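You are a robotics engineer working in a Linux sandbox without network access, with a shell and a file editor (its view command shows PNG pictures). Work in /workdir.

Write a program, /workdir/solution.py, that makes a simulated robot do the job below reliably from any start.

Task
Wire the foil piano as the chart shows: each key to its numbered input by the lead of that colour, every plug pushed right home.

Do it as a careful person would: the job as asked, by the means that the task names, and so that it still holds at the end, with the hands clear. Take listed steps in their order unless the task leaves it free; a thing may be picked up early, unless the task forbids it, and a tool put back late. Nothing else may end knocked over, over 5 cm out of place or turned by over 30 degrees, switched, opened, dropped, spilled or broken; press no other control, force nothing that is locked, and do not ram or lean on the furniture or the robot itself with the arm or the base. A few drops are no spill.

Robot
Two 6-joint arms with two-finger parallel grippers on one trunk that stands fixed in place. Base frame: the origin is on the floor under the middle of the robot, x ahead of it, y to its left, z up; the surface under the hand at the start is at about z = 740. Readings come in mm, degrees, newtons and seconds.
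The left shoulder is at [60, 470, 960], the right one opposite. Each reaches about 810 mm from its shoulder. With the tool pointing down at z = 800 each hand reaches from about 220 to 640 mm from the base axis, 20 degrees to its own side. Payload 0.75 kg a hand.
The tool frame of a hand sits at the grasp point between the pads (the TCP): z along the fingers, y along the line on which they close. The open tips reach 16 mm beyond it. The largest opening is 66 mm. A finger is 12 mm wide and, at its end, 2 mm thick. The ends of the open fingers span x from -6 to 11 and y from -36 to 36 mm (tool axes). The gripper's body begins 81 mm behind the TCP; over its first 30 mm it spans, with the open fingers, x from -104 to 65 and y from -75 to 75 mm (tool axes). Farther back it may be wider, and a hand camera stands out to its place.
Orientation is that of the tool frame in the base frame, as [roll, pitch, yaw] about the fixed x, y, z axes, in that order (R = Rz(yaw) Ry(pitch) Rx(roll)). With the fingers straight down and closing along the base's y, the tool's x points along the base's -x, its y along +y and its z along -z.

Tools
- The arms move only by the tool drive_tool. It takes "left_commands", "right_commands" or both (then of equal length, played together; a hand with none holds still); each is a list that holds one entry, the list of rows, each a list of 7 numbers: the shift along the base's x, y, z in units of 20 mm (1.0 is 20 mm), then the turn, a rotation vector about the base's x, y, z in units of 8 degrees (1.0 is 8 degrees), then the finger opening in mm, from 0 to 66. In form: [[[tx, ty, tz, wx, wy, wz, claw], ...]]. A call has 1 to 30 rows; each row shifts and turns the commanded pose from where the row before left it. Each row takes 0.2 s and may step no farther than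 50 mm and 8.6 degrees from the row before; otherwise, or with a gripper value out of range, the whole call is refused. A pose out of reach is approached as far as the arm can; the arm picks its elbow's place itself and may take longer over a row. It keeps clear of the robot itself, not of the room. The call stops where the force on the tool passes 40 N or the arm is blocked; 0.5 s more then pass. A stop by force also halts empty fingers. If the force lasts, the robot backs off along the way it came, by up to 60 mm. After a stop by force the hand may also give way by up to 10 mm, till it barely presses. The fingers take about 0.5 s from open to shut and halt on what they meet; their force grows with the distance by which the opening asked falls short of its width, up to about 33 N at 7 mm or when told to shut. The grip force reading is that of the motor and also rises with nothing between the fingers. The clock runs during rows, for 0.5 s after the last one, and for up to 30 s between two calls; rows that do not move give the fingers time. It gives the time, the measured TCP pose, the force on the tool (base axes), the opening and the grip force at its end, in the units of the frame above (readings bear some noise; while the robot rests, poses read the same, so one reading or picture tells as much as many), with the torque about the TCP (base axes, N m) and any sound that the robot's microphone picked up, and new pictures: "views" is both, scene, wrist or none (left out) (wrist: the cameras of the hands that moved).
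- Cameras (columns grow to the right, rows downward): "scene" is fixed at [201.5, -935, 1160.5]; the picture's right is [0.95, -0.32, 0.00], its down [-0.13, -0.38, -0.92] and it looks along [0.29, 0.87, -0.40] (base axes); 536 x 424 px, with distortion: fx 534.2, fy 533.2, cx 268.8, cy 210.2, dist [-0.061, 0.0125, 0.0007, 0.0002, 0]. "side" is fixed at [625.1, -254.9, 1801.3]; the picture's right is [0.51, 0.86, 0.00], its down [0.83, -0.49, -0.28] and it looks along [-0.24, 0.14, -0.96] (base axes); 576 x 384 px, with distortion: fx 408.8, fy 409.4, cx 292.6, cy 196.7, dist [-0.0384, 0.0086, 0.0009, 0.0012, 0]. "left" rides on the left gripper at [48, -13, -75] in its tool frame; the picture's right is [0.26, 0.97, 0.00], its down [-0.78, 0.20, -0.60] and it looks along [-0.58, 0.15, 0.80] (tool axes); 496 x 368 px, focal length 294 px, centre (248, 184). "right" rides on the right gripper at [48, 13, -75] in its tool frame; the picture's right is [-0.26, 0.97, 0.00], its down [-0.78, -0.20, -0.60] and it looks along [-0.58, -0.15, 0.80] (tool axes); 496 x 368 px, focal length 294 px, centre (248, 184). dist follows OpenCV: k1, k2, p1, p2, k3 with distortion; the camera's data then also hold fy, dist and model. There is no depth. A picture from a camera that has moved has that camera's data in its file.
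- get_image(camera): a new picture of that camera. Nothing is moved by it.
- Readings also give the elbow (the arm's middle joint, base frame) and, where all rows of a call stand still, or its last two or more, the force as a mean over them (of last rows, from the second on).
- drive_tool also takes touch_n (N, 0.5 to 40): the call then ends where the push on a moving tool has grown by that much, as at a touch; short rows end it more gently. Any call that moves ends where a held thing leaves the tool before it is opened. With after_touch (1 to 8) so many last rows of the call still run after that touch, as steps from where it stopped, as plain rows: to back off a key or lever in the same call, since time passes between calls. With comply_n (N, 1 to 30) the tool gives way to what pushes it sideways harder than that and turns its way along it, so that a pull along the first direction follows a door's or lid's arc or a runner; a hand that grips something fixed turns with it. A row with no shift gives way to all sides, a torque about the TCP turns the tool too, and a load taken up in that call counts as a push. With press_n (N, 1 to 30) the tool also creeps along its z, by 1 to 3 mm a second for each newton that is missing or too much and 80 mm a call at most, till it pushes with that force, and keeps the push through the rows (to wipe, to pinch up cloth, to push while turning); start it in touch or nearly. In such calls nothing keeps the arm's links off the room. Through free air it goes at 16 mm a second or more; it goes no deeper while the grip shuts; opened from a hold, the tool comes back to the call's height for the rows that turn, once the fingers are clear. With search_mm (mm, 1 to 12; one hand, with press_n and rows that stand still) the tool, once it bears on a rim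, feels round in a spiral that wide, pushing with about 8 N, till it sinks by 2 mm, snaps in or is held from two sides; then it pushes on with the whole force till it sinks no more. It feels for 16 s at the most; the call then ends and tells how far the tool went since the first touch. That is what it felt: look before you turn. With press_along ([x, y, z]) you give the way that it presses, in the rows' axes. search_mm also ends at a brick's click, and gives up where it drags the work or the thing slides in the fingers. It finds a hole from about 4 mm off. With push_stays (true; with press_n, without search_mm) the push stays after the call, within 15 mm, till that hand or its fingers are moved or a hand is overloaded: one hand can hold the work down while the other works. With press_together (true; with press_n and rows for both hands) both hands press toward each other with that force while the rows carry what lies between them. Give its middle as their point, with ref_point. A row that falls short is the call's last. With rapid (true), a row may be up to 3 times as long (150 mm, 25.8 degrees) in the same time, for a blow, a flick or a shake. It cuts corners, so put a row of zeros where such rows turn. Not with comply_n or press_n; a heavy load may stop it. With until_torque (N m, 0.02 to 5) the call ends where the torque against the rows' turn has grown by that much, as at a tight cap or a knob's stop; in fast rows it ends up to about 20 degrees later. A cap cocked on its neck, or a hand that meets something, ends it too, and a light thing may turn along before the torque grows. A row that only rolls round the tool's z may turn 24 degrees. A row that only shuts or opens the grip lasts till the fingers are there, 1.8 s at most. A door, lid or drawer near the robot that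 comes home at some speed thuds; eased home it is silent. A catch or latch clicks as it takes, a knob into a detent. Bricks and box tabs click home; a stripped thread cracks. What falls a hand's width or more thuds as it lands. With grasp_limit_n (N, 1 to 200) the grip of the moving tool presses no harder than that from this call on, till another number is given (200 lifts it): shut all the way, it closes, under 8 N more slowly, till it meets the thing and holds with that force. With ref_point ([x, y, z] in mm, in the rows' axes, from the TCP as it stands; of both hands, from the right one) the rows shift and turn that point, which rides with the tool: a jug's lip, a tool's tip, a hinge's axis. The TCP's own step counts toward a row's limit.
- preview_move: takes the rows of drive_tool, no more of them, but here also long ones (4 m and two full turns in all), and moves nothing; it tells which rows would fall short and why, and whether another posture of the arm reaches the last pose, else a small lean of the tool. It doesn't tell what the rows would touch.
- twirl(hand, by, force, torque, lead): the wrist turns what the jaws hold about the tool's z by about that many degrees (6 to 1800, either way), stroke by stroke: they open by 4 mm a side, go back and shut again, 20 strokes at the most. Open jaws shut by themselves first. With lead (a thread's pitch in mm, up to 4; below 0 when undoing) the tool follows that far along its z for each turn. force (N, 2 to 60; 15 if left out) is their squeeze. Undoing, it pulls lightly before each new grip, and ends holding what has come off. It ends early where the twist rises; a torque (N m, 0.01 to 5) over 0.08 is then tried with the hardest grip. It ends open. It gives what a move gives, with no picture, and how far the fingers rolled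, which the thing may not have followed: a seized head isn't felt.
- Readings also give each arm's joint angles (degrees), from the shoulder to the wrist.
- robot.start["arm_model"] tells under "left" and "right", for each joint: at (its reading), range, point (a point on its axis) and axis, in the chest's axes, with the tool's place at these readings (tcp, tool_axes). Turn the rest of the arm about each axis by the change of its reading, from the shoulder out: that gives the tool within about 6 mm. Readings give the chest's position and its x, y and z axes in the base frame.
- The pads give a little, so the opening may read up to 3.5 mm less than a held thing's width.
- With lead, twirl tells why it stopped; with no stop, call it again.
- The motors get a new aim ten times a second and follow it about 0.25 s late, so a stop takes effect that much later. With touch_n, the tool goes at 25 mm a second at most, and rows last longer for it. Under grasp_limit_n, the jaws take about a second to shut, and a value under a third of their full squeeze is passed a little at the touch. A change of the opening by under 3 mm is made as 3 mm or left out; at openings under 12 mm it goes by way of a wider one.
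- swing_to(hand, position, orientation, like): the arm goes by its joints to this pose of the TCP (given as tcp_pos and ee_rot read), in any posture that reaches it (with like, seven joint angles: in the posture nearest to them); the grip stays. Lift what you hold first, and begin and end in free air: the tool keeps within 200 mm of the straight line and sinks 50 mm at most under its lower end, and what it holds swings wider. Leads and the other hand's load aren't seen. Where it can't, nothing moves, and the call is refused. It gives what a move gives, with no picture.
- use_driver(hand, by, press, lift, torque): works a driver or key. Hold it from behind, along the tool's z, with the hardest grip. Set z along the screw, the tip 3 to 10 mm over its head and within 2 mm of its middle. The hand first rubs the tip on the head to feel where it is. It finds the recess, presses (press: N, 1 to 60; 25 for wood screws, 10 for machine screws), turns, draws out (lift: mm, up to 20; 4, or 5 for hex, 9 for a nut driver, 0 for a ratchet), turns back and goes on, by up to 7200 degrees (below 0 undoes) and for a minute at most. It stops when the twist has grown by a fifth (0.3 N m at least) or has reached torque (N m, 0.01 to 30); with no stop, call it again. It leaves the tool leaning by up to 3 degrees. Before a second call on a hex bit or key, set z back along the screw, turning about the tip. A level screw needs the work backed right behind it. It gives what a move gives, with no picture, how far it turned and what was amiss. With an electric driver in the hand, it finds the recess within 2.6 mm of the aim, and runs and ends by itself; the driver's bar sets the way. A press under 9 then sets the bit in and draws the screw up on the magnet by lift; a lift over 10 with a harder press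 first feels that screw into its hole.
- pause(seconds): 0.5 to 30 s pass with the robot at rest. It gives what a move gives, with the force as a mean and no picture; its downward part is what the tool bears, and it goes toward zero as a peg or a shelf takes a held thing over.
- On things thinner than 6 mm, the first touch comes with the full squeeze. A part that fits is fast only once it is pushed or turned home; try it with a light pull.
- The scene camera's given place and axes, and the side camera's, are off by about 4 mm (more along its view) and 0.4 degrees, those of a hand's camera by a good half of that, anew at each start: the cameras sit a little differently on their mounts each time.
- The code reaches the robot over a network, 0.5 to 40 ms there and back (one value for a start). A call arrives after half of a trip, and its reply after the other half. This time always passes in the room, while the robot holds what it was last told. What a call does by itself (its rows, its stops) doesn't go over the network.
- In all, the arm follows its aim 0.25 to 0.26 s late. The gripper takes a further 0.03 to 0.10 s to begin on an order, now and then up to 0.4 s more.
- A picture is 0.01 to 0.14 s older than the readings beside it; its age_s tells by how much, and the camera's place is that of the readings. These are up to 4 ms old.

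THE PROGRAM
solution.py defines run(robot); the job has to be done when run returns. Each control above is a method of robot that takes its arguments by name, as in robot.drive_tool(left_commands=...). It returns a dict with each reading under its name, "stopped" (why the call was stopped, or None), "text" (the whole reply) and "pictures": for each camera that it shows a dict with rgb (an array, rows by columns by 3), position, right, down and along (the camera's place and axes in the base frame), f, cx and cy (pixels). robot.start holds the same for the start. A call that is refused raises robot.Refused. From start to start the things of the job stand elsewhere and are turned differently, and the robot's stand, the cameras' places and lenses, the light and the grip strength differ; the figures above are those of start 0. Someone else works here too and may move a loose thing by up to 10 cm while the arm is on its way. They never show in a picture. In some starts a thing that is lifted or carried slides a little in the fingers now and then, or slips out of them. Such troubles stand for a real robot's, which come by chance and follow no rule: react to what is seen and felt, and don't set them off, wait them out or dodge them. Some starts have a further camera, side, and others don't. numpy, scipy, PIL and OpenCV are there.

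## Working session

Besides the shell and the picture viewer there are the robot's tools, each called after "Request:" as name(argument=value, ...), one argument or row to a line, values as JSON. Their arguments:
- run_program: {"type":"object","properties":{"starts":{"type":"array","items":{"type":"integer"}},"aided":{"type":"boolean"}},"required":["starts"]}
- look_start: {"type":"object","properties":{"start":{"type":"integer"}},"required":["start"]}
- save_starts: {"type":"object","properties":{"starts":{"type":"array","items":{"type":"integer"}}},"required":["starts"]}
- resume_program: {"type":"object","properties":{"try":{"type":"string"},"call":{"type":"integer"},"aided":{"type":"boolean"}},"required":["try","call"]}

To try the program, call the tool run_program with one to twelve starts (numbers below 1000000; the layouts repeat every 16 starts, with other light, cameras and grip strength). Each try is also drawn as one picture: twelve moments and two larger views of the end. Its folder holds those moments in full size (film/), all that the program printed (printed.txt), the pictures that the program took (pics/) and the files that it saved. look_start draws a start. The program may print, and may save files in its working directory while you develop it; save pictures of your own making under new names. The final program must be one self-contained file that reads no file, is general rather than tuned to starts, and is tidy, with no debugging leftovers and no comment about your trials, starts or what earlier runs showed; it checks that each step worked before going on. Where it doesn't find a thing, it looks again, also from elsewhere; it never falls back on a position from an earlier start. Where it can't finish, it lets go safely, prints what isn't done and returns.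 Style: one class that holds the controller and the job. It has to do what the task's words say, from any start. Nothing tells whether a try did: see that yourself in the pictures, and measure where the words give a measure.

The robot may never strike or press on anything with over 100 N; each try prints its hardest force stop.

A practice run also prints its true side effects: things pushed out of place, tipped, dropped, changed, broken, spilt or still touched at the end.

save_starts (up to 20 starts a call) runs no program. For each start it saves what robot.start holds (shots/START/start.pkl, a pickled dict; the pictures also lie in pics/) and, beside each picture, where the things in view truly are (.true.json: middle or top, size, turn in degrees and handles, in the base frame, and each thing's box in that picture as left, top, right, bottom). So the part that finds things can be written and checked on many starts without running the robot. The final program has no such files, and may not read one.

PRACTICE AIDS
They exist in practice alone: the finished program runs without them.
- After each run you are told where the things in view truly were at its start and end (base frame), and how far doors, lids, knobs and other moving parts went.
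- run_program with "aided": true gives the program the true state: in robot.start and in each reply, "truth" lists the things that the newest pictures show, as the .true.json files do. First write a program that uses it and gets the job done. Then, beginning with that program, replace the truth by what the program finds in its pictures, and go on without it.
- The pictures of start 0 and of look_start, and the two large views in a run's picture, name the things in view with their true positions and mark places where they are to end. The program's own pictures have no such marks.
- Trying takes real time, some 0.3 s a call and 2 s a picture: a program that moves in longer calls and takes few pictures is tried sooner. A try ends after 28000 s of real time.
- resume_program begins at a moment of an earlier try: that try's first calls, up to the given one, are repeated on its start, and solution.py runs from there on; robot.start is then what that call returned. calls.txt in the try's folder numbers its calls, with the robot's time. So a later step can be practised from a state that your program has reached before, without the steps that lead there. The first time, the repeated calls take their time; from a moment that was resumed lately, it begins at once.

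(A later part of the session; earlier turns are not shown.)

```bash
cd /workdir && cat src/p2_see.py
```

```text
    # ---------------------------------------------------------------- cameras

    @staticmethod
    def given_camera(picture):
        u, _, v = np.linalg.svd(np.array([picture[k] for k in ("right", "down", "along")]).T)
        return np.array(picture["position"], float), u @ v

    def eye_on_tool(self, hand, error=None):
        error = self.error[hand] if error is None else error
        place, axes = self.mount[hand]
        return place + error[6:9], Rotation.from_rotvec(error[9:], True).as_matrix() @ axes

    def eye_in_room(self, hand, joints, error=None):
        error = self.error[hand] if error is None else error
        place, axes = self.forward(hand, joints + error[:6])
        eye, eye_axes = self.eye_on_tool(hand, error)
        return place + axes @ eye, axes @ eye_axes

    def snap(self, hand):
        """A new picture of a hand's camera, with the joint readings that belong to it."""
        picture = self.robot.get_image(camera=hand)["pictures"][hand]
        eye, eye_axes = self.given_camera(picture)
        axes = eye_axes @ self.mount[hand][1].T
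        view = SimpleNamespace(
            hand=hand, rgb=np.asarray(picture["rgb"], np.uint8), focal=picture["f"],
            centre=np.array([picture["cx"], picture["cy"]], float),
            joints=self.inverse(hand, eye - axes @ self.mount[hand][0], axes),
            opening=self.reading[hand + "_opening"])
        view.eye = self.eye_in_room(hand, view.joints)
        return view

    @staticmethod
    def project(view, points, eye=None):
        place, axes = view.eye if eye is None else eye
        seen = (points - place) @ axes
        return view.centre + view.focal * seen[..., :2] / np.maximum(seen[..., 2:], 1.0)

    @staticmethod
    def on_level(view, pixels, z):
        """Where the rays through these pixels meet the height z."""
        flat = (np.asarray(pixels, float) - view.centre) / view.focal
        rays = np.concatenate([flat, np.ones_like(flat[..., :1])], -1) @ view.eye[1].T
        return view.eye[0] + rays * (z - view.eye[0][2]) / np.minimum(rays[..., 2:], -0.05)

    @staticmethod
    def sample(image, pixels):
        """The image's values at an array of pixels, zero outside it."""
        table = np.asarray(pixels, np.float32).reshape((-1,) + ((1,) + np.shape(pixels))[-2:])
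        values = cv2.remap(image, table, None, cv2.INTER_LINEAR)
        return values.reshape(np.shape(pixels)[:-1] + image.shape[2:])

    def clear(self, view):
        """1 where the fingers don't hide the view."""
        mask = np.ones(view.rgb.shape[:2], np.float32)
        for side in (-1, 1):
            outline = FINGER_OUTLINE * [1, side, 1] + [0, side * view.opening / 2, 0]
            outer, tip, heel, inner = self.project(view, outline, self.eye_on_tool(view.hand))
            corners = [tip + 900 * unit(outer - tip), tip, heel, heel + 900 * unit(inner - heel)]
            cv2.fillPoly(mask, [np.int32(corners)], 0)
        return cv2.erode(mask, np.ones((7, 7)), borderValue=0)

    def chroma(self, view):
        """Saturation and hue of each pixel as a complex number."""
        rgb = cv2.GaussianBlur(view.rgb / self.white[view.hand], (0, 0), 0.6)
        hue, saturation, value = np.moveaxis(cv2.cvtColor(rgb, cv2.COLOR_RGB2HSV), -1, 0)
        return saturation * np.clip(value / 14, 0, 1) * np.exp(1j * np.radians(hue))

    def likeness(self, view, colour):
        """1 for a pixel of a lead's colour, 0 for a grey one."""
        hue, saturation = COLOURS[colour]
        ratio = self.chroma(view) / (saturation * np.exp(1j * np.radians(hue)))
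        return np.clip(1 - np.hypot(np.minimum(ratio.real - 1, 0), 1.5 * ratio.imag), 0, 1)

    def from_above(self, view, image, middle, half, cell):
        """A level square round middle as seen from above, and the room's point of each cell."""
        steps = np.arange(-round(half / cell), round(half / cell) + 1) * cell
        points = middle + np.stack(np.meshgrid(steps, steps, [0.0], indexing="ij"), -1)[:, :, 0]
        return self.sample(image, self.project(view, points)), points

    def vantage(self, hand, target, distance, yaw=None, tilt=-10.0, lead=24.0):
        """A pose from which the camera sees target, lead degrees ahead of the fingers' way."""
        eye = self.eye_on_tool(hand)[0]
        ray = unit(turn(1, -lead) @ UP - [0, eye[1] / distance, 0])
        yaw = bearing(target - self.shoulder[hand]) / 2 if yaw is None else yaw
        options = []
        for more_yaw, more_tilt, share in itertools.product(
                range(-60, 61, 15), range(-16, 49, 8), (1.0, 0.85, 1.2)):
            axes = facing(yaw + more_yaw, tilt + more_tilt)
            place = target - axes @ (ray * distance * share + eye)
            if place[2] > self.top_near(place) + 35 and abs(tilt + more_tilt) <= 36:
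                cost = (more_yaw / 20) ** 2 + (more_tilt / 12) ** 2 + 4 * abs(share - 1)
                options.append((cost, place, axes))
        return self.easiest(hand, options)

    def top_near(self, place):
        """Height of what may stand under the fingers there."""
        if self.board is None:
            return 850
        x, y, _ = self.to_board(place)
        return 835 if x > -70 and abs(y) < BOARD_HALF + 20 else BOARD_Z

    def look(self, hand, target, distance, **how):
        """A picture of target from about that far, or None if the hand can't get one."""
        pose = self.vantage(hand, np.asarray(target, float), distance, **how)
        if pose is None:
            return None
        self.park(OTHER[hand])
        self.grip[hand] = 66.0
        self.travel(hand, *pose)
        return self.snap(hand)

    # ---------------------------------------------------------------- the piano

    def rings(self, view, middle, half, cell):
        """(pixel, point) of each ring within a square on the level of a socket row, best first."""
        gray = cv2.cvtColor(view.rgb, cv2.COLOR_RGB2GRAY).astype(np.float32)
        image, points = self.from_above(view, gray, middle, half + 11, cell)
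        steps = np.arange(-round(10 / cell), round(10 / cell) + 1) * cell
        radius = np.hypot(*np.meshgrid(steps, steps))
        blur = max(0.2, 0.45 * norm(middle - view.eye[0]) / view.focal)
        hole, ring = (1 / (1 + np.exp((radius - edge) / blur))
                      for edge in (HOLE_RADIUS, RING_RADIUS))
        weight = np.clip((9.6 - radius) / cell + 0.5, 0, 1)
        weight /= weight.sum()
        zones = np.stack([hole, ring - hole, 1 - ring])
        sums = np.stack([cv2.filter2D(image, cv2.CV_64F, zone * weight) for zone in zones], -1)
        shades = sums @ np.linalg.inv(np.einsum("aij,bij,ij->ab", zones, zones, weight))
        mean = sums.sum(-1)
        spread = cv2.filter2D(image * image, cv2.CV_64F, weight) - mean ** 2
        score = ((shades * sums).sum(-1) - mean ** 2) / (spread + 4)
        hole, ring, face = np.moveaxis(shades, -1, 0)
        if middle[2] < SOCKETS[:, 2].mean():
            likely = (face > hole + 25) & (face > ring - 15)
        else:
            likely = ring > face + 10
        peaks = likely & (ring > hole + 8) & (score > 0.72)
        peaks &= score == cv2.dilate(score, np.ones((7, 7)))
        peaks &= abs(points - middle).max(-1) <= half
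        found = []
        for i, j in sorted(np.argwhere(peaks), key=lambda at: -score[tuple(at)]):
            fine = [(a - c) / (2 * min(a - 2 * b + c, -1e-9))
                    for a, b, c in (score[i - 1:i + 2, j], score[i, j - 1:j + 2])]
            point = points[i, j] + cell * np.array([*fine, 0])
            rim = self.project(view, point + [[8, 0, 0], [-8, 0, 0], [0, 8, 0], [0, -8, 0]])
            if (rim > 0).all() and (rim < view.rgb.shape[1::-1]).all():
                found.append((self.project(view, point), point))
        return found

    def match_rings(self, view, middle):
        """The ways to lay the socket pattern on most rings in view, as (pose, {socket: pixel})."""
        seen = [(row, pixel, complex(*point[:2])) for row in (0, 1) for pixel, point in
                self.rings(view, np.r_[middle[:2], SOCKETS[5 * row, 2]], 240, 0.8)[:8]]
        pattern = SOCKETS[:, 0] + 1j * SOCKETS[:, 1]
        labelled = [(k, at, pixel) for row, pixel, at in seen for k in range(5 * row, 5 * row + 5)
                    if k not in self.filled]
        ways = {}
        for (k, a, _), (m, b, _) in itertools.combinations(labelled, 2):
            if k == m or a == b:
                continue
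            scale = (a - b) / (pattern[k] - pattern[m])
            if abs(abs(scale) - 1) > 0.15 or abs(np.angle(scale, True)) > 60:
                continue
            origin = a - scale * pattern[k]
            hits = {n: pixel for n, at, pixel in labelled
                    if abs(origin + scale * pattern[n] - at) < 7}
            ways[frozenset((n, *pixel) for n, pixel in hits.items())] = (
                np.array([origin.real, origin.imag, np.angle(scale, True)]), hits)
        most = max(map(len, ways), default=0)
        return [way for key, way in ways.items() if len(key) == most]

    def calibrate(self):
        """Fits the arms' errors and the piano's poses to all rings sighted so far."""
        spread = np.tile([0.8, 0.6, 0.6, 2.5, 2.0, 2.5, 2.0, 2.0, 3.5, 0.2, 0.2, 0.2], 2)
        boards = np.array(self.former_boards + [self.board])
        data = [[np.array(column) for column in zip(*(
            (view.joints, stand, SOCKETS[socket], (pixel - view.centre) / view.focal)
            for view, stand, socket, pixel in self.sightings if view.hand == hand))]
            for hand in SIDE]

        def misfit(x):
            poses = x[24:].reshape(-1, 3)
            parts = [x[:24] / spread, ((poses - boards) / [100, 100, 5]).ravel()]
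            for hand, error, columns in zip(SIDE, (x[:12], x[12:24]), data):
                if columns:
                    joints, stands, sockets, rays = columns
                    eyes, axes = self.eye_in_room(hand, joints, error)
                    points = np.einsum("nij,nj->ni", turn(2, poses[stands, 2]), sockets)
                    points[:, :2] += poses[stands, :2]
                    seen = np.einsum("ni,nij->nj", points - eyes, axes)
                    off = (seen[:, :2] / seen[:, 2:] - rays).ravel() / 0.002
                    parts.append(off / (1 + off ** 2) ** 0.25)
            return np.concatenate(parts)

        x = least_squares(misfit, np.r_[self.error["left"], self.error["right"], boards.ravel()],
                          x_scale="jac", max_nfev=30).x
        self.error, self.board = dict(zip(SIDE, (x[:12], x[12:24]))), x[-3:]
        self.former_boards = list(x[24:-3].reshape(-1, 3))

    def note(self, view, found):
        """Takes the {socket: pixel} of one picture into the calibration."""
        stand = len(self.former_boards)
        self.sightings = [sighting for sighting in self.sightings if sighting[0] is not view]
        self.sightings += [(view, stand, socket, pixel) for socket, pixel in found.items()]
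        self.calibrate()
        view.eye = self.eye_in_room(view.hand, view.joints)

    def sight(self, view, reach):
        """The free sockets seen within reach of their places, and their common shift from them."""
        found = {}
        for socket, point in enumerate(self.to_room(SOCKETS)):
            if socket not in self.filled and norm(point - view.eye[0]) < 400:
                for pixel, at in self.rings(view, point, reach, 0.4 if reach < 12 else 0.8)[:1]:
                    found[socket] = pixel, at - point
        if not found:
            return {}, np.zeros(3)
        shift = np.median([off for _, off in found.values()], axis=0)
        return {socket: pixel for socket, (pixel, off) in found.items()
                if norm(off - shift) < 1.5 + reach / 3}, shift

    def find_piano(self, hand):
        """Looks round until the rings in one picture fit the sockets in only one way."""
        if self.board is None:
            spots = [np.array([x, y, 780.0]) for y in (-70, 70, -210, 210) for x in (440, 350, 530)]
        else:
            spots = [self.to_room([x, y, 780]) for y in (0, -90, 90) for x in (0, -90, 80)]
        for spot in spots:
            for distance in (300, 270, 330):
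                view = self.look(hand, spot, distance, yaw=0, tilt=0, lead=15)
                ways = self.match_rings(view, spot) if view else []
                if not ways or len(ways[0][1]) < min(3, 10 - len(self.filled)):
                    break
                board, hits = ways[0]
                if len(ways) == 1 and len(hits) >= min(6, 10 - len(self.filled)):
                    self.former_boards += [] if self.board is None else [self.board]
                    self.board = board
                    self.note(view, hits)
                    return True
                middle = np.mean([board for board, _ in ways], axis=0)
                spot = self.to_room([-13, 0, 780], middle)
        return False

    def calibrate_hand(self, hand):
        """Photographs the sockets with the wrist turned every way."""
        side, views = SIDE[hand], []
        for yaw, tilt, distance, across in (
                (10, 10, 260, 0), (-25, -5, 200, -50), (-60, 15, 190, -60), (15, -25, 190, -60),
                (35, 30, 150, 0), (75, 20, 170, -30), (110, -15, 180, -60), (160, -20, 190, -60),
                (180, 15, 170, -70), (90, 5, 150, -100), (70, 0, 240, -40)):
            target = self.to_room([25, across * side, 785])
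            view = self.look(hand, target, distance, yaw=yaw * side, tilt=tilt, lead=22)
            if view:
                views.append(view)
                ways = self.match_rings(view, target)
                if len(ways) == 1 and len(ways[0][1]) >= 6:
                    self.note(view, ways[0][1])
        if not any(view.hand == hand for view, *_ in self.sightings) and not self.find_piano(hand):
            return False
        for reach in (16, 3):
            used = 0
            for view in views:
                view.eye = self.eye_in_room(hand, view.joints)
                found = self.sight(view, reach)[0]
                if len(found) >= 3:
                    self.note(view, found)
                    used += 1
        faces = [self.sample(view.rgb, self.project(view, self.to_room(SOCKETS[k] + [0, y, 0])))
                 for view, _, k, _ in self.sightings if view.hand == hand and k < 5
                 for y in (-14, 14)]
        shades = [face / face.mean() for face in faces if 40 < face.max() < 250]
        if shades:
            self.white[hand] = np.median(shades, axis=0).astype(np.float32)
        return used >= 4
```

```bash
cd /workdir && cat src/p3_plug.py src/dev0.py ld.py t10.py geo.py mont.py sheet.py
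```

```text
    # ---------------------------------------------------------------- the chart

    def chart_in(self, view):
        """The chart's lines as {colour: (key, input)}, or None if the picture doesn't show all."""
        heights, lefts = np.arange(770.0, 1010, 1.5), np.arange(330.0, -330, -1.5)
        plane = np.stack(np.meshgrid(240.0, lefts, heights, indexing="ij"), -1)[0]
        pixels = self.project(view, self.to_room(plane.transpose(1, 0, 2)))
        chroma = self.chroma(view) * self.clear(view)
        chroma = self.sample(np.dstack([chroma.real, chroma.imag]), pixels) @ [1, 1j]
        tracks = np.full((len(heights), len(COLOURS)), np.nan)
        for index, (hue, _) in enumerate(COLOURS.values()):
            mask = np.uint8((abs(chroma) > 0.27) & (abs(wrap(np.angle(chroma, True) - hue)) < 22))
            mask -= cv2.morphologyEx(mask, cv2.MORPH_OPEN, np.ones((1, 15)))
            _, labels, stats, _ = cv2.connectedComponentsWithStats(mask)
            mask &= (stats[:, cv2.CC_STAT_HEIGHT] > 15)[labels]
            for row, line in enumerate(mask):
                columns = np.flatnonzero(line)
                if len(columns) and np.ptp(columns) < 15:
                    tracks[row, index] = columns.mean()
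        gaps = np.diff(np.sort(tracks, axis=1), axis=1)
        even = np.flatnonzero((gaps.min(1) > 20) & (gaps.min(1) > 0.55 * gaps.max(1)))
        if len(even) < 6 or even[-2] - even[1] < 1.3 * gaps[even].mean():
            return None
        keys, inputs = (np.argsort(np.argsort(tracks[row])) for row in even[[1, -2]])
        return {colour: (int(k), 5 + int(i)) for colour, k, i in zip(COLOURS, keys, inputs)}

    def read_chart(self):
        """Looks at the chart from place after place until two pictures agree."""
        readings = []
        for distance, hand, y in itertools.product((480, 400, 560), ("left", "right"),
                                                   (0, 50, -50, 110, -110)):
            view = self.look(hand, self.to_room([250, y, 860]), distance,
                             yaw=self.board[2], tilt=12, lead=52)
            wiring = view and self.chart_in(view)
            if wiring and wiring in readings:
                return wiring
            readings.append(wiring)
        return None

    # ---------------------------------------------------------------- the plugs

    @staticmethod
    def silhouette(eye, middle, pin):
        """Points on a plug's outline as seen from eye, and a point just inside each of them."""
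        ahead = (eye - middle) @ pin
        toward = eye - middle - ahead * pin
        across, lean = np.cross(pin, unit(toward)), PLUG_RADIUS / norm(toward)
        rows = [(s, side * r, r * lean, s, side * (r - 1), r * lean) for side in (-1, 1)
                for s, r in [(s, PLUG_RADIUS) for s in np.linspace(-12, 12, 9)]
                + [(-18.0, 3.4), (-20.0, 3.1), (-22.0, 2.8)]]
        for end, widths in ((BODY_HALF, (0.8, 1.6, 2.4, 3.0, 3.6, 4.2, 4.8)),
                            (-BODY_HALF, (4.4, 4.7, 5.0, 5.3))):
            half = -1 if (ahead - end) * end > 0 else 1
            for y in np.outer(widths, (-1, 1)).ravel():
                z = half * np.sqrt(PLUG_RADIUS ** 2 - y * y)
                rows.append((end, y, z, end - np.sign(end), y, z))
        points = middle + np.reshape(rows, (-1, 2, 3)) @ np.array([pin, across, unit(toward)])
        return points[:, 0], points[:, 1]

    def fit_plug(self, shots, shape, start, spread, reaches=(7, 4, 2.5)):
        """Fits a plug's outline to the edges of its colour.

        A shot is (view, eye, likeness, clear); shape turns the unknowns, expected within spread
        of start, into the plug's middle and pin direction. Returns the unknowns and the share
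        of the outline that was found in the worst shot.
        """
        def outline(shot, x):
            view, eye = shot[:2]
            return [self.project(view, points, eye)
                    for points in self.silhouette(eye[0], *shape(x))]

        x = np.array(start, float)
        for reach in reaches:
            edges = []
            for shot in shots:
                rim, inside = outline(shot, x)
                outward = unit(rim - inside)
                steps = np.arange(-reach - 2, reach + 2.1, 0.25)
                track = rim[:, None] + steps[:, None] * outward[:, None]
                fall = cv2.filter2D(self.sample(shot[2], track), -1, EDGE_FILTER)[:, 8:-8]
                best = (fall * np.exp(-(steps[8:-8] / reach) ** 2 / 2)).argmax(1)
                strength = fall[np.arange(len(rim)), best]
                shown = self.sample(shot[3], rim) > 0.9
                edges.append((rim + steps[8 + best, None] * outward, outward,
                              np.clip((strength - 0.08) / 0.2, 0, 1) * shown, shown))

            def offsets(x):
                return [((outline(shot, x)[0] - edge[0]) * edge[1]).sum(1)
                        for shot, edge in zip(shots, edges)]

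            def misfit(x):
                off = np.concatenate(offsets(x)) / (0.2 + reach / 5)
                weight = np.concatenate([edge[2] for edge in edges])
                return np.r_[weight * off / np.sqrt(1 + (off / 2) ** 2), (x - start) / spread]

            x = least_squares(misfit, x, x_scale=spread, max_nfev=8).x
        return x, min(((abs(off) < 1.3) & (edge[2] > 0.3)).sum() / max(edge[3].sum(), 30)
                      for off, edge in zip(offsets(x), edges))

    def ground(self, point):
        """Height of the table or the piano under a point."""
        x, y, _ = self.to_board(point)
        if abs(y) < 127 and (-45 < x < 0 or 44 < x < 132):
            return SOCKETS[0 if x < 0 else 5, 2]
        return BOARD_Z if max(abs(x), abs(y)) < BOARD_HALF else TABLE_Z

    def table_shot(self, view, colour):
        """A shot for fit_plug with the plugs that are already in their sockets blanked out."""
        clear = self.clear(view)
        for socket, owner in self.filled.items():
            if owner == colour:
                foot = self.to_room(SOCKETS[socket])
                ends = np.int32(self.project(view, np.array([foot, foot + 38 * UP])))
                width = min(200, int(18 * view.focal / norm(foot + 20 * UP - view.eye[0])))
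                cv2.line(clear, tuple(ends[0]), tuple(ends[1]), 0, width)
        return view, view.eye, self.likeness(view, colour), clear

    @staticmethod
    def lying_shape(x):
        return x[:3], turn(2, x[3]) @ turn(1, x[4])[:, 0]

    def refine(self, shots, middle, pin, spread=(6, 6, 4, 15, 8)):
        """The lying plug that fits the shots best near this guess."""
        start = np.r_[middle, bearing(pin), -np.degrees(np.arcsin(pin[2]))]
        x, quality = self.fit_plug(shots, self.lying_shape, start, np.array(spread, float))
        middle, pin = self.lying_shape(x)
        return SimpleNamespace(middle=middle, pin=pin, quality=quality, shot=shots[-1])

    def plugs_in(self, view, colour):
        """The loose plugs of a colour in a picture, clearest first."""
        shot, cell = self.table_shot(view, colour), 1.25
        level = TABLE_Z + PLUG_RADIUS + 4
        middle = self.on_level(view, view.centre * [1, 0.65], level)
        half = min(260.0, 0.9 * (view.eye[0][2] - level) + 40)
        limit = {"yellow": 0.62, "green": 0.62}.get(colour, 0.5)
        image, points = self.from_above(
            view, np.clip((shot[2] - limit) / 0.2 + 0.5, 0, 1) * shot[3], middle, half, cell)
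        if cv2.blur(image, (7, 7)).max() < 0.5:
            return []
        steps = np.arange(-24, 25) * cell
        grid = np.stack(np.meshgrid(steps, steps, indexing="ij"), -1)
        yaws, scores = range(0, 360, 15), []
        for yaw in yaws:
            along, across = np.moveaxis(grid @ turn(2, yaw)[:2, :2], -1, 0)
            across = abs(across)
            zones = ((1.0, (abs(along) < 13) & (across < 5.5)),
                     (0.2, (abs(along + 21) < 6) & (across < 2.5)),
                     (-0.7, (abs(along + 4) < 20) & (abs(across - 11) < 2.5)),
                     (-0.5, (abs(along - 22) < 4) & (across < 7)))
            kernel = sum(weight * zone / zone.sum() for weight, zone in zones)
            scores.append(cv2.filter2D(image, -1, kernel))
        score, plugs = np.max(scores, axis=0), []
        peaks = np.argwhere((score > 0.5) & (score == cv2.dilate(score, np.ones((15, 15)))))
        for i, j in sorted(peaks, key=lambda at: -score[tuple(at)])[:4]:
            pixel = self.project(view, points[i, j])
            for z in (SOCKETS[5, 2], SOCKETS[0, 2], BOARD_Z, TABLE_Z):
                guess = self.on_level(view, pixel, z + PLUG_RADIUS)
                if self.ground(guess) >= z:
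                    break
            pin = turn(2, yaws[np.argmax([layer[i, j] for layer in scores])])[:, 0]
            plug = self.refine([shot], guess, pin)
            if plug.quality > 0.5 and all(norm(plug.middle - p.middle) > 10 for p in plugs):
                plugs.append(plug)
        return sorted(plugs, key=lambda plug: -plug.quality)

    def work(self):
        pass


import pickle, time
np.set_printoptions(precision=1, suppress=True, linewidth=200)
class Dev(PianoWirer):
    def __init__(s, robot):
        super().__init__(robot); s.log=[]; s.tag=''; s.truth=robot.start.get('truth')
        real=robot.get_image
        class W:
            Refused=robot.Refused
            def __getattr__(w,k): return getattr(robot,k)
            def get_image(w,**kw):
                r=real(**kw); s.truth=r.get('truth'); return r
        s.robot=W()
    def snap(s,hand):
        v=super().snap(hand); v.truth=s.truth; v.tag=s.tag; v.n=len(s.log); s.log.append(v); return v
    def save(s):
        st={k:getattr(s,k) for k in ('error','board','mount','shoulder','filled')}
        pickle.dump((st,[vars(v) for v in s.log]),open('log.pkl','wb'))
def run(robot):
    s=Dev(robot); t0=time.process_time()
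    try:
        for h in ('right','left'):
            s.tag='find'; ok=h=='left' or s.find_piano(h); n=len(s.log)
            s.tag='cal'; ok2=s.calibrate_hand(h)
            res=[norm(s.project(v,s.to_room(SOCKETS[k]),s.eye_in_room(h,v.joints))-p) for v,_,k,p in s.sightings if v.hand==h]
            print(h,ok,ok2,'views',n,len(s.log),'rings',len(res),'rms %.2f max %.2f'%(np.sqrt(np.mean(np.square(res))),max(res)),s.error[h],s.board)
        for h in ('left','right'):
            s.tag='chart'
            for b in (0,):
                s.look(h,s.to_room([250,b,860]),400,yaw=s.board[2],tilt=15,lead=48)
            s.tag='survey'
            for y in (240,400):
                for x in (340,450):
                    s.look(h,[x,s.board[1]-SIDE[h]*y,746],280,lead=17,tilt=-12)
        print('cpu',time.process_time()-t0,'clock',s.reading['clock'])
    finally: s.save()
import pickle,numpy as np,glob,sys,importlib,types
sys.path.insert(0,'/workdir')
import solution as S
from types import SimpleNamespace as NS
def load(run,mod=S):
    d=glob.glob('/workdir/runs/%s*'%run)[0] if not run.startswith('/') else run
    st,L=pickle.load(open(d+'/log.pkl','rb'))
    w=mod.PianoWirer.__new__(mod.PianoWirer); w.__dict__.update(st); w.sightings=[]; w.lying={}
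    V=[NS(**v) for v in L]
    for v in V: v.eye=w.eye_in_room(v.hand,v.joints)
    return w,V
from ld import *
import cv2,time
from mont import mont
from geo import piano
np.set_printoptions(precision=1)
cal=pickle.load(open('cal2.pkl','rb'))
exec(open('t9.py').read().split('plot=')[0])
def prep(s):
    w,V=load('012_start%d'%s); w.__dict__.update(cal[s][0]); w.former_boards=[]
    for v in V: v.eye=w.eye_in_room(v.hand,v.joints)
    w.white={h:white(w,V,h).astype(np.float32) for h in S.SIDE}
    return w,V
if __name__=='__main__':
  good={'red':(0,6),'yellow':(1,5),'green':(2,7),'blue':(3,9),'purple':(4,8)}
  for s in range(112,124):
    w,V=prep(s); r=[(v.tag,w.chart_in(v)) for v in V]
    print(s,'chart',''.join('.' if c is None else ('+' if t!='chart' else 'C') if c==good else 'X' for t,c in r))
    t=piano(s%16); tb=np.r_[t['centre'][:2],t['yaw']+90]; t0=time.time(); E=[]; miss=0
    for v in V:
        if v.tag!='survey': continue
        for c in S.COLOURS:
            T=[(w.to_room((np.array(a['centre'])-[*tb[:2],0])@S.turn(2,tb[2])),a['yaw']+90-tb[2]+w.board[2]) for a in v.truth if a['name']==c+' plug']
            P=w.plugs_in(v,c)
            for p in P:
                d=[S.norm(p.middle+p.pin*1.5-a[0]) for a in T]
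                if not d or min(d)>20: print('   false',v.n,c,p.middle,p.quality); continue
                a=T[np.argmin(d)]; E.append(np.r_[p.middle+p.pin*1.5-a[0],S.wrap(S.bearing(p.pin)-a[1]),p.quality*10])
            for a in T:
                ring=w.project(v,a[0]+np.array([[20,0,0],[-25,0,0],[0,12,0],[0,-12,0]]))
                if (w.sample(w.clear(v),ring)>.9).all() and not any(S.norm(p.middle-a[0])<20 for p in P): print('   miss',v.n,c,a[0])
    E=np.array(E); print('   n',len(E),'mean',E.mean(0),'sd',E.std(0),'max',abs(E).max(0),'minq',E[:,4].min(),'t %.1f'%(time.time()-t0))
import numpy as np, cv2, pickle, json, glob
from scipy.spatial.transform import Rotation as Rot
np.set_printoptions(precision=2,suppress=True,linewidth=170)
def camRt(p):
    R=np.array([p['right'],p['down'],p['along']],float).T
    u,_,v=np.linalg.svd(R); return u@v,np.array(p['position'],float)
def K(p): return np.array([[p['f'],0,p['cx']],[0,p.get('fy',p['f']),p['cy']],[0,0,1.]])
def proj(p,X,Rt=None):
    R,t=Rt or camRt(p); c=(np.asarray(X,float).reshape(-1,3)-t)@R
    x=c[:,:2]/c[:,2:]
    if 'dist' in p:
        k1,k2,p1,p2,k3=p['dist']; r2=(x**2).sum(1); a=1+k1*r2+k2*r2**2
        x=np.stack([x[:,0]*a+2*p1*x[:,0]*x[:,1]+p2*(r2+2*x[:,0]**2),x[:,1]*a+p1*(r2+2*x[:,1]**2)+2*p2*x[:,0]*x[:,1]],1)
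    return x*[p['f'],p.get('fy',p['f'])]+[p['cx'],p['cy']]
def truth(s):
    return json.load(open(f'shots/{s}/pics/000_scene.true.json'))['things']
def piano(s):
    for f in glob.glob(f'shots/{s}/pics/*.true.json'):
        for t in json.load(open(f))['things']:
            if 'piano' in t['name']: return t
def rectify(p,c,yaw,z,half=170,res=0.5,Rt=None):
    # board frame: a forward, b left ; image: up = forward, left = left
    n=int(2*half/res); g=(np.arange(n)+.5)*res-half
    A,B=np.meshgrid(-g,-g,indexing='ij'); y=np.radians(yaw)
    X=np.stack([c[0]+A*np.cos(y)-B*np.sin(y),c[1]+A*np.sin(y)+B*np.cos(y),A*0+z],-1)
    uv=proj(p,X,Rt).reshape(n,n,2).astype(np.float32)
    return cv2.remap(p['rgb'],uv[...,0],uv[...,1],cv2.INTER_CUBIC)
import cv2, numpy as np, sys, glob
def mont(files,out,cols=4,s=1.0):
    ims=[cv2.imread(f) if isinstance(f,str) else f for f in files]
    ims=[cv2.resize(i,None,fx=s,fy=s,interpolation=cv2.INTER_CUBIC) for i in ims]
    h=max(i.shape[0] for i in ims); w=max(i.shape[1] for i in ims)
    rows=(len(ims)+cols-1)//cols
    M=np.zeros((rows*h,cols*w,3),np.uint8)
    for k,i in enumerate(ims):
        M[(k//cols)*h:(k//cols)*h+i.shape[0],(k%cols)*w:(k%cols)*w+i.shape[1]]=i
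    cv2.imwrite(out,M)
if __name__=='__main__':
    mont(sys.argv[4:],sys.argv[1],int(sys.argv[2]),float(sys.argv[3]))
import sys,glob,pickle
from mont import mont
d=sorted(glob.glob('runs/*'))[-1] if len(sys.argv)<2 or sys.argv[1]=='-' else glob.glob('runs/%s*'%sys.argv[1])[0]
fs=sorted(f for f in glob.glob(d+'/pics/*.png') if not f.split('/')[-1].startswith('000_'))
if len(sys.argv)>2: fs=eval('fs[%s]'%sys.argv[2])
print([f.split('/')[-1][:-4] for f in fs])
mont(fs,'v/a.png',int(sys.argv[3]) if len(sys.argv)>3 else 3,float(sys.argv[4]) if len(sys.argv)>4 else 1)
```

```bash
cd /workdir && ls exp runs && cat t9.py && for f in exp/*; do echo "== $f"; wc -l $f; done
```

```text
exp:
e1.py
e2.py
e3.py
e4.py
e5.py
e6.py
e7.py
e8.py
lib.py

runs:
002_start0
003_start0
004_start0
005_start0
006_start0
007_start0
008_start1
008_start30
008_start7
009_start1
009_start39
010_start96
010_start97
011_start96
011_start97
011_start98
012_start112
012_start113
012_start114
012_start115
012_start116
012_start117
012_start118
012_start119
012_start120
012_start121
012_start122
012_start123
from ld import *
import cv2
from mont import mont
from geo import piano
def white(w,V,h):
    c=[]
    for v in V:
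        if v.hand==h and v.tag=='cal':
            for k in w.sight(v,3)[0]:
                if k<5:
                    for dy in(-14,14):
                        u=w.project(v,w.to_room(S.SOCKETS[k]+[0,dy,0])).round().astype(int)
                        if 2<u[0]<493 and 2<u[1]<365: p=v.rgb[u[1]-1:u[1]+2,u[0]-1:u[0]+2].reshape(-1,3).mean(0); c.append(p/p.mean())
    return np.median(c,0)
plot=np.full((600,1440,3),255,np.uint8); plot2=plot.copy()
for s in range(112,124):
    w,V=load('012_start%d'%s)
    for h in S.SIDE:
        W=white(w,V,h); tb=np.median([v.rgb[20:100,200:300].reshape(-1,3) for v in V if v.hand==h and v.tag=='survey'],(0,1))
        print(s,h,W.round(2).tolist(),(tb/tb.mean()/W).round(2).tolist(),tb.mean().round())
        for v in V:
            if v.hand==h and v.tag=='survey':
                im=cv2.GaussianBlur(v.rgb.astype(np.float32),(0,0),.8)/W.astype(np.float32)
                hsv=cv2.cvtColor(im/255,cv2.COLOR_RGB2HSV); m=hsv[...,2]>.08
                m&=(np.random.rand(*m.shape)<np.where(hsv[...,1]>.3,.1,.01))
                H=((hsv[m][:,0]+30)%360*4).astype(int); Sa=(599-hsv[m][:,1]*590).astype(int)
                plot[Sa,H]=np.clip(im[m][:,::-1]*1.3,0,255)
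for d in range(0,360,15): cv2.putText(plot,str(d-30),(d*4,595),0,.4,(0,0,0)); cv2.line(plot,(d*4,0),(d*4,580),(220,220,220))
for d in range(1,10): cv2.line(plot,(0,599-d*59),(1439,599-d*59),(220,220,220))
cv2.imwrite('v/a.png',plot)
== exp/e1.py
29 exp/e1.py
== exp/e2.py
14 exp/e2.py
== exp/e3.py
17 exp/e3.py
== exp/e4.py
25 exp/e4.py
== exp/e5.py
16 exp/e5.py
== exp/e6.py
26 exp/e6.py
== exp/e7.py
22 exp/e7.py
== exp/e8.py
16 exp/e8.py
== exp/lib.py
74 exp/lib.py
```

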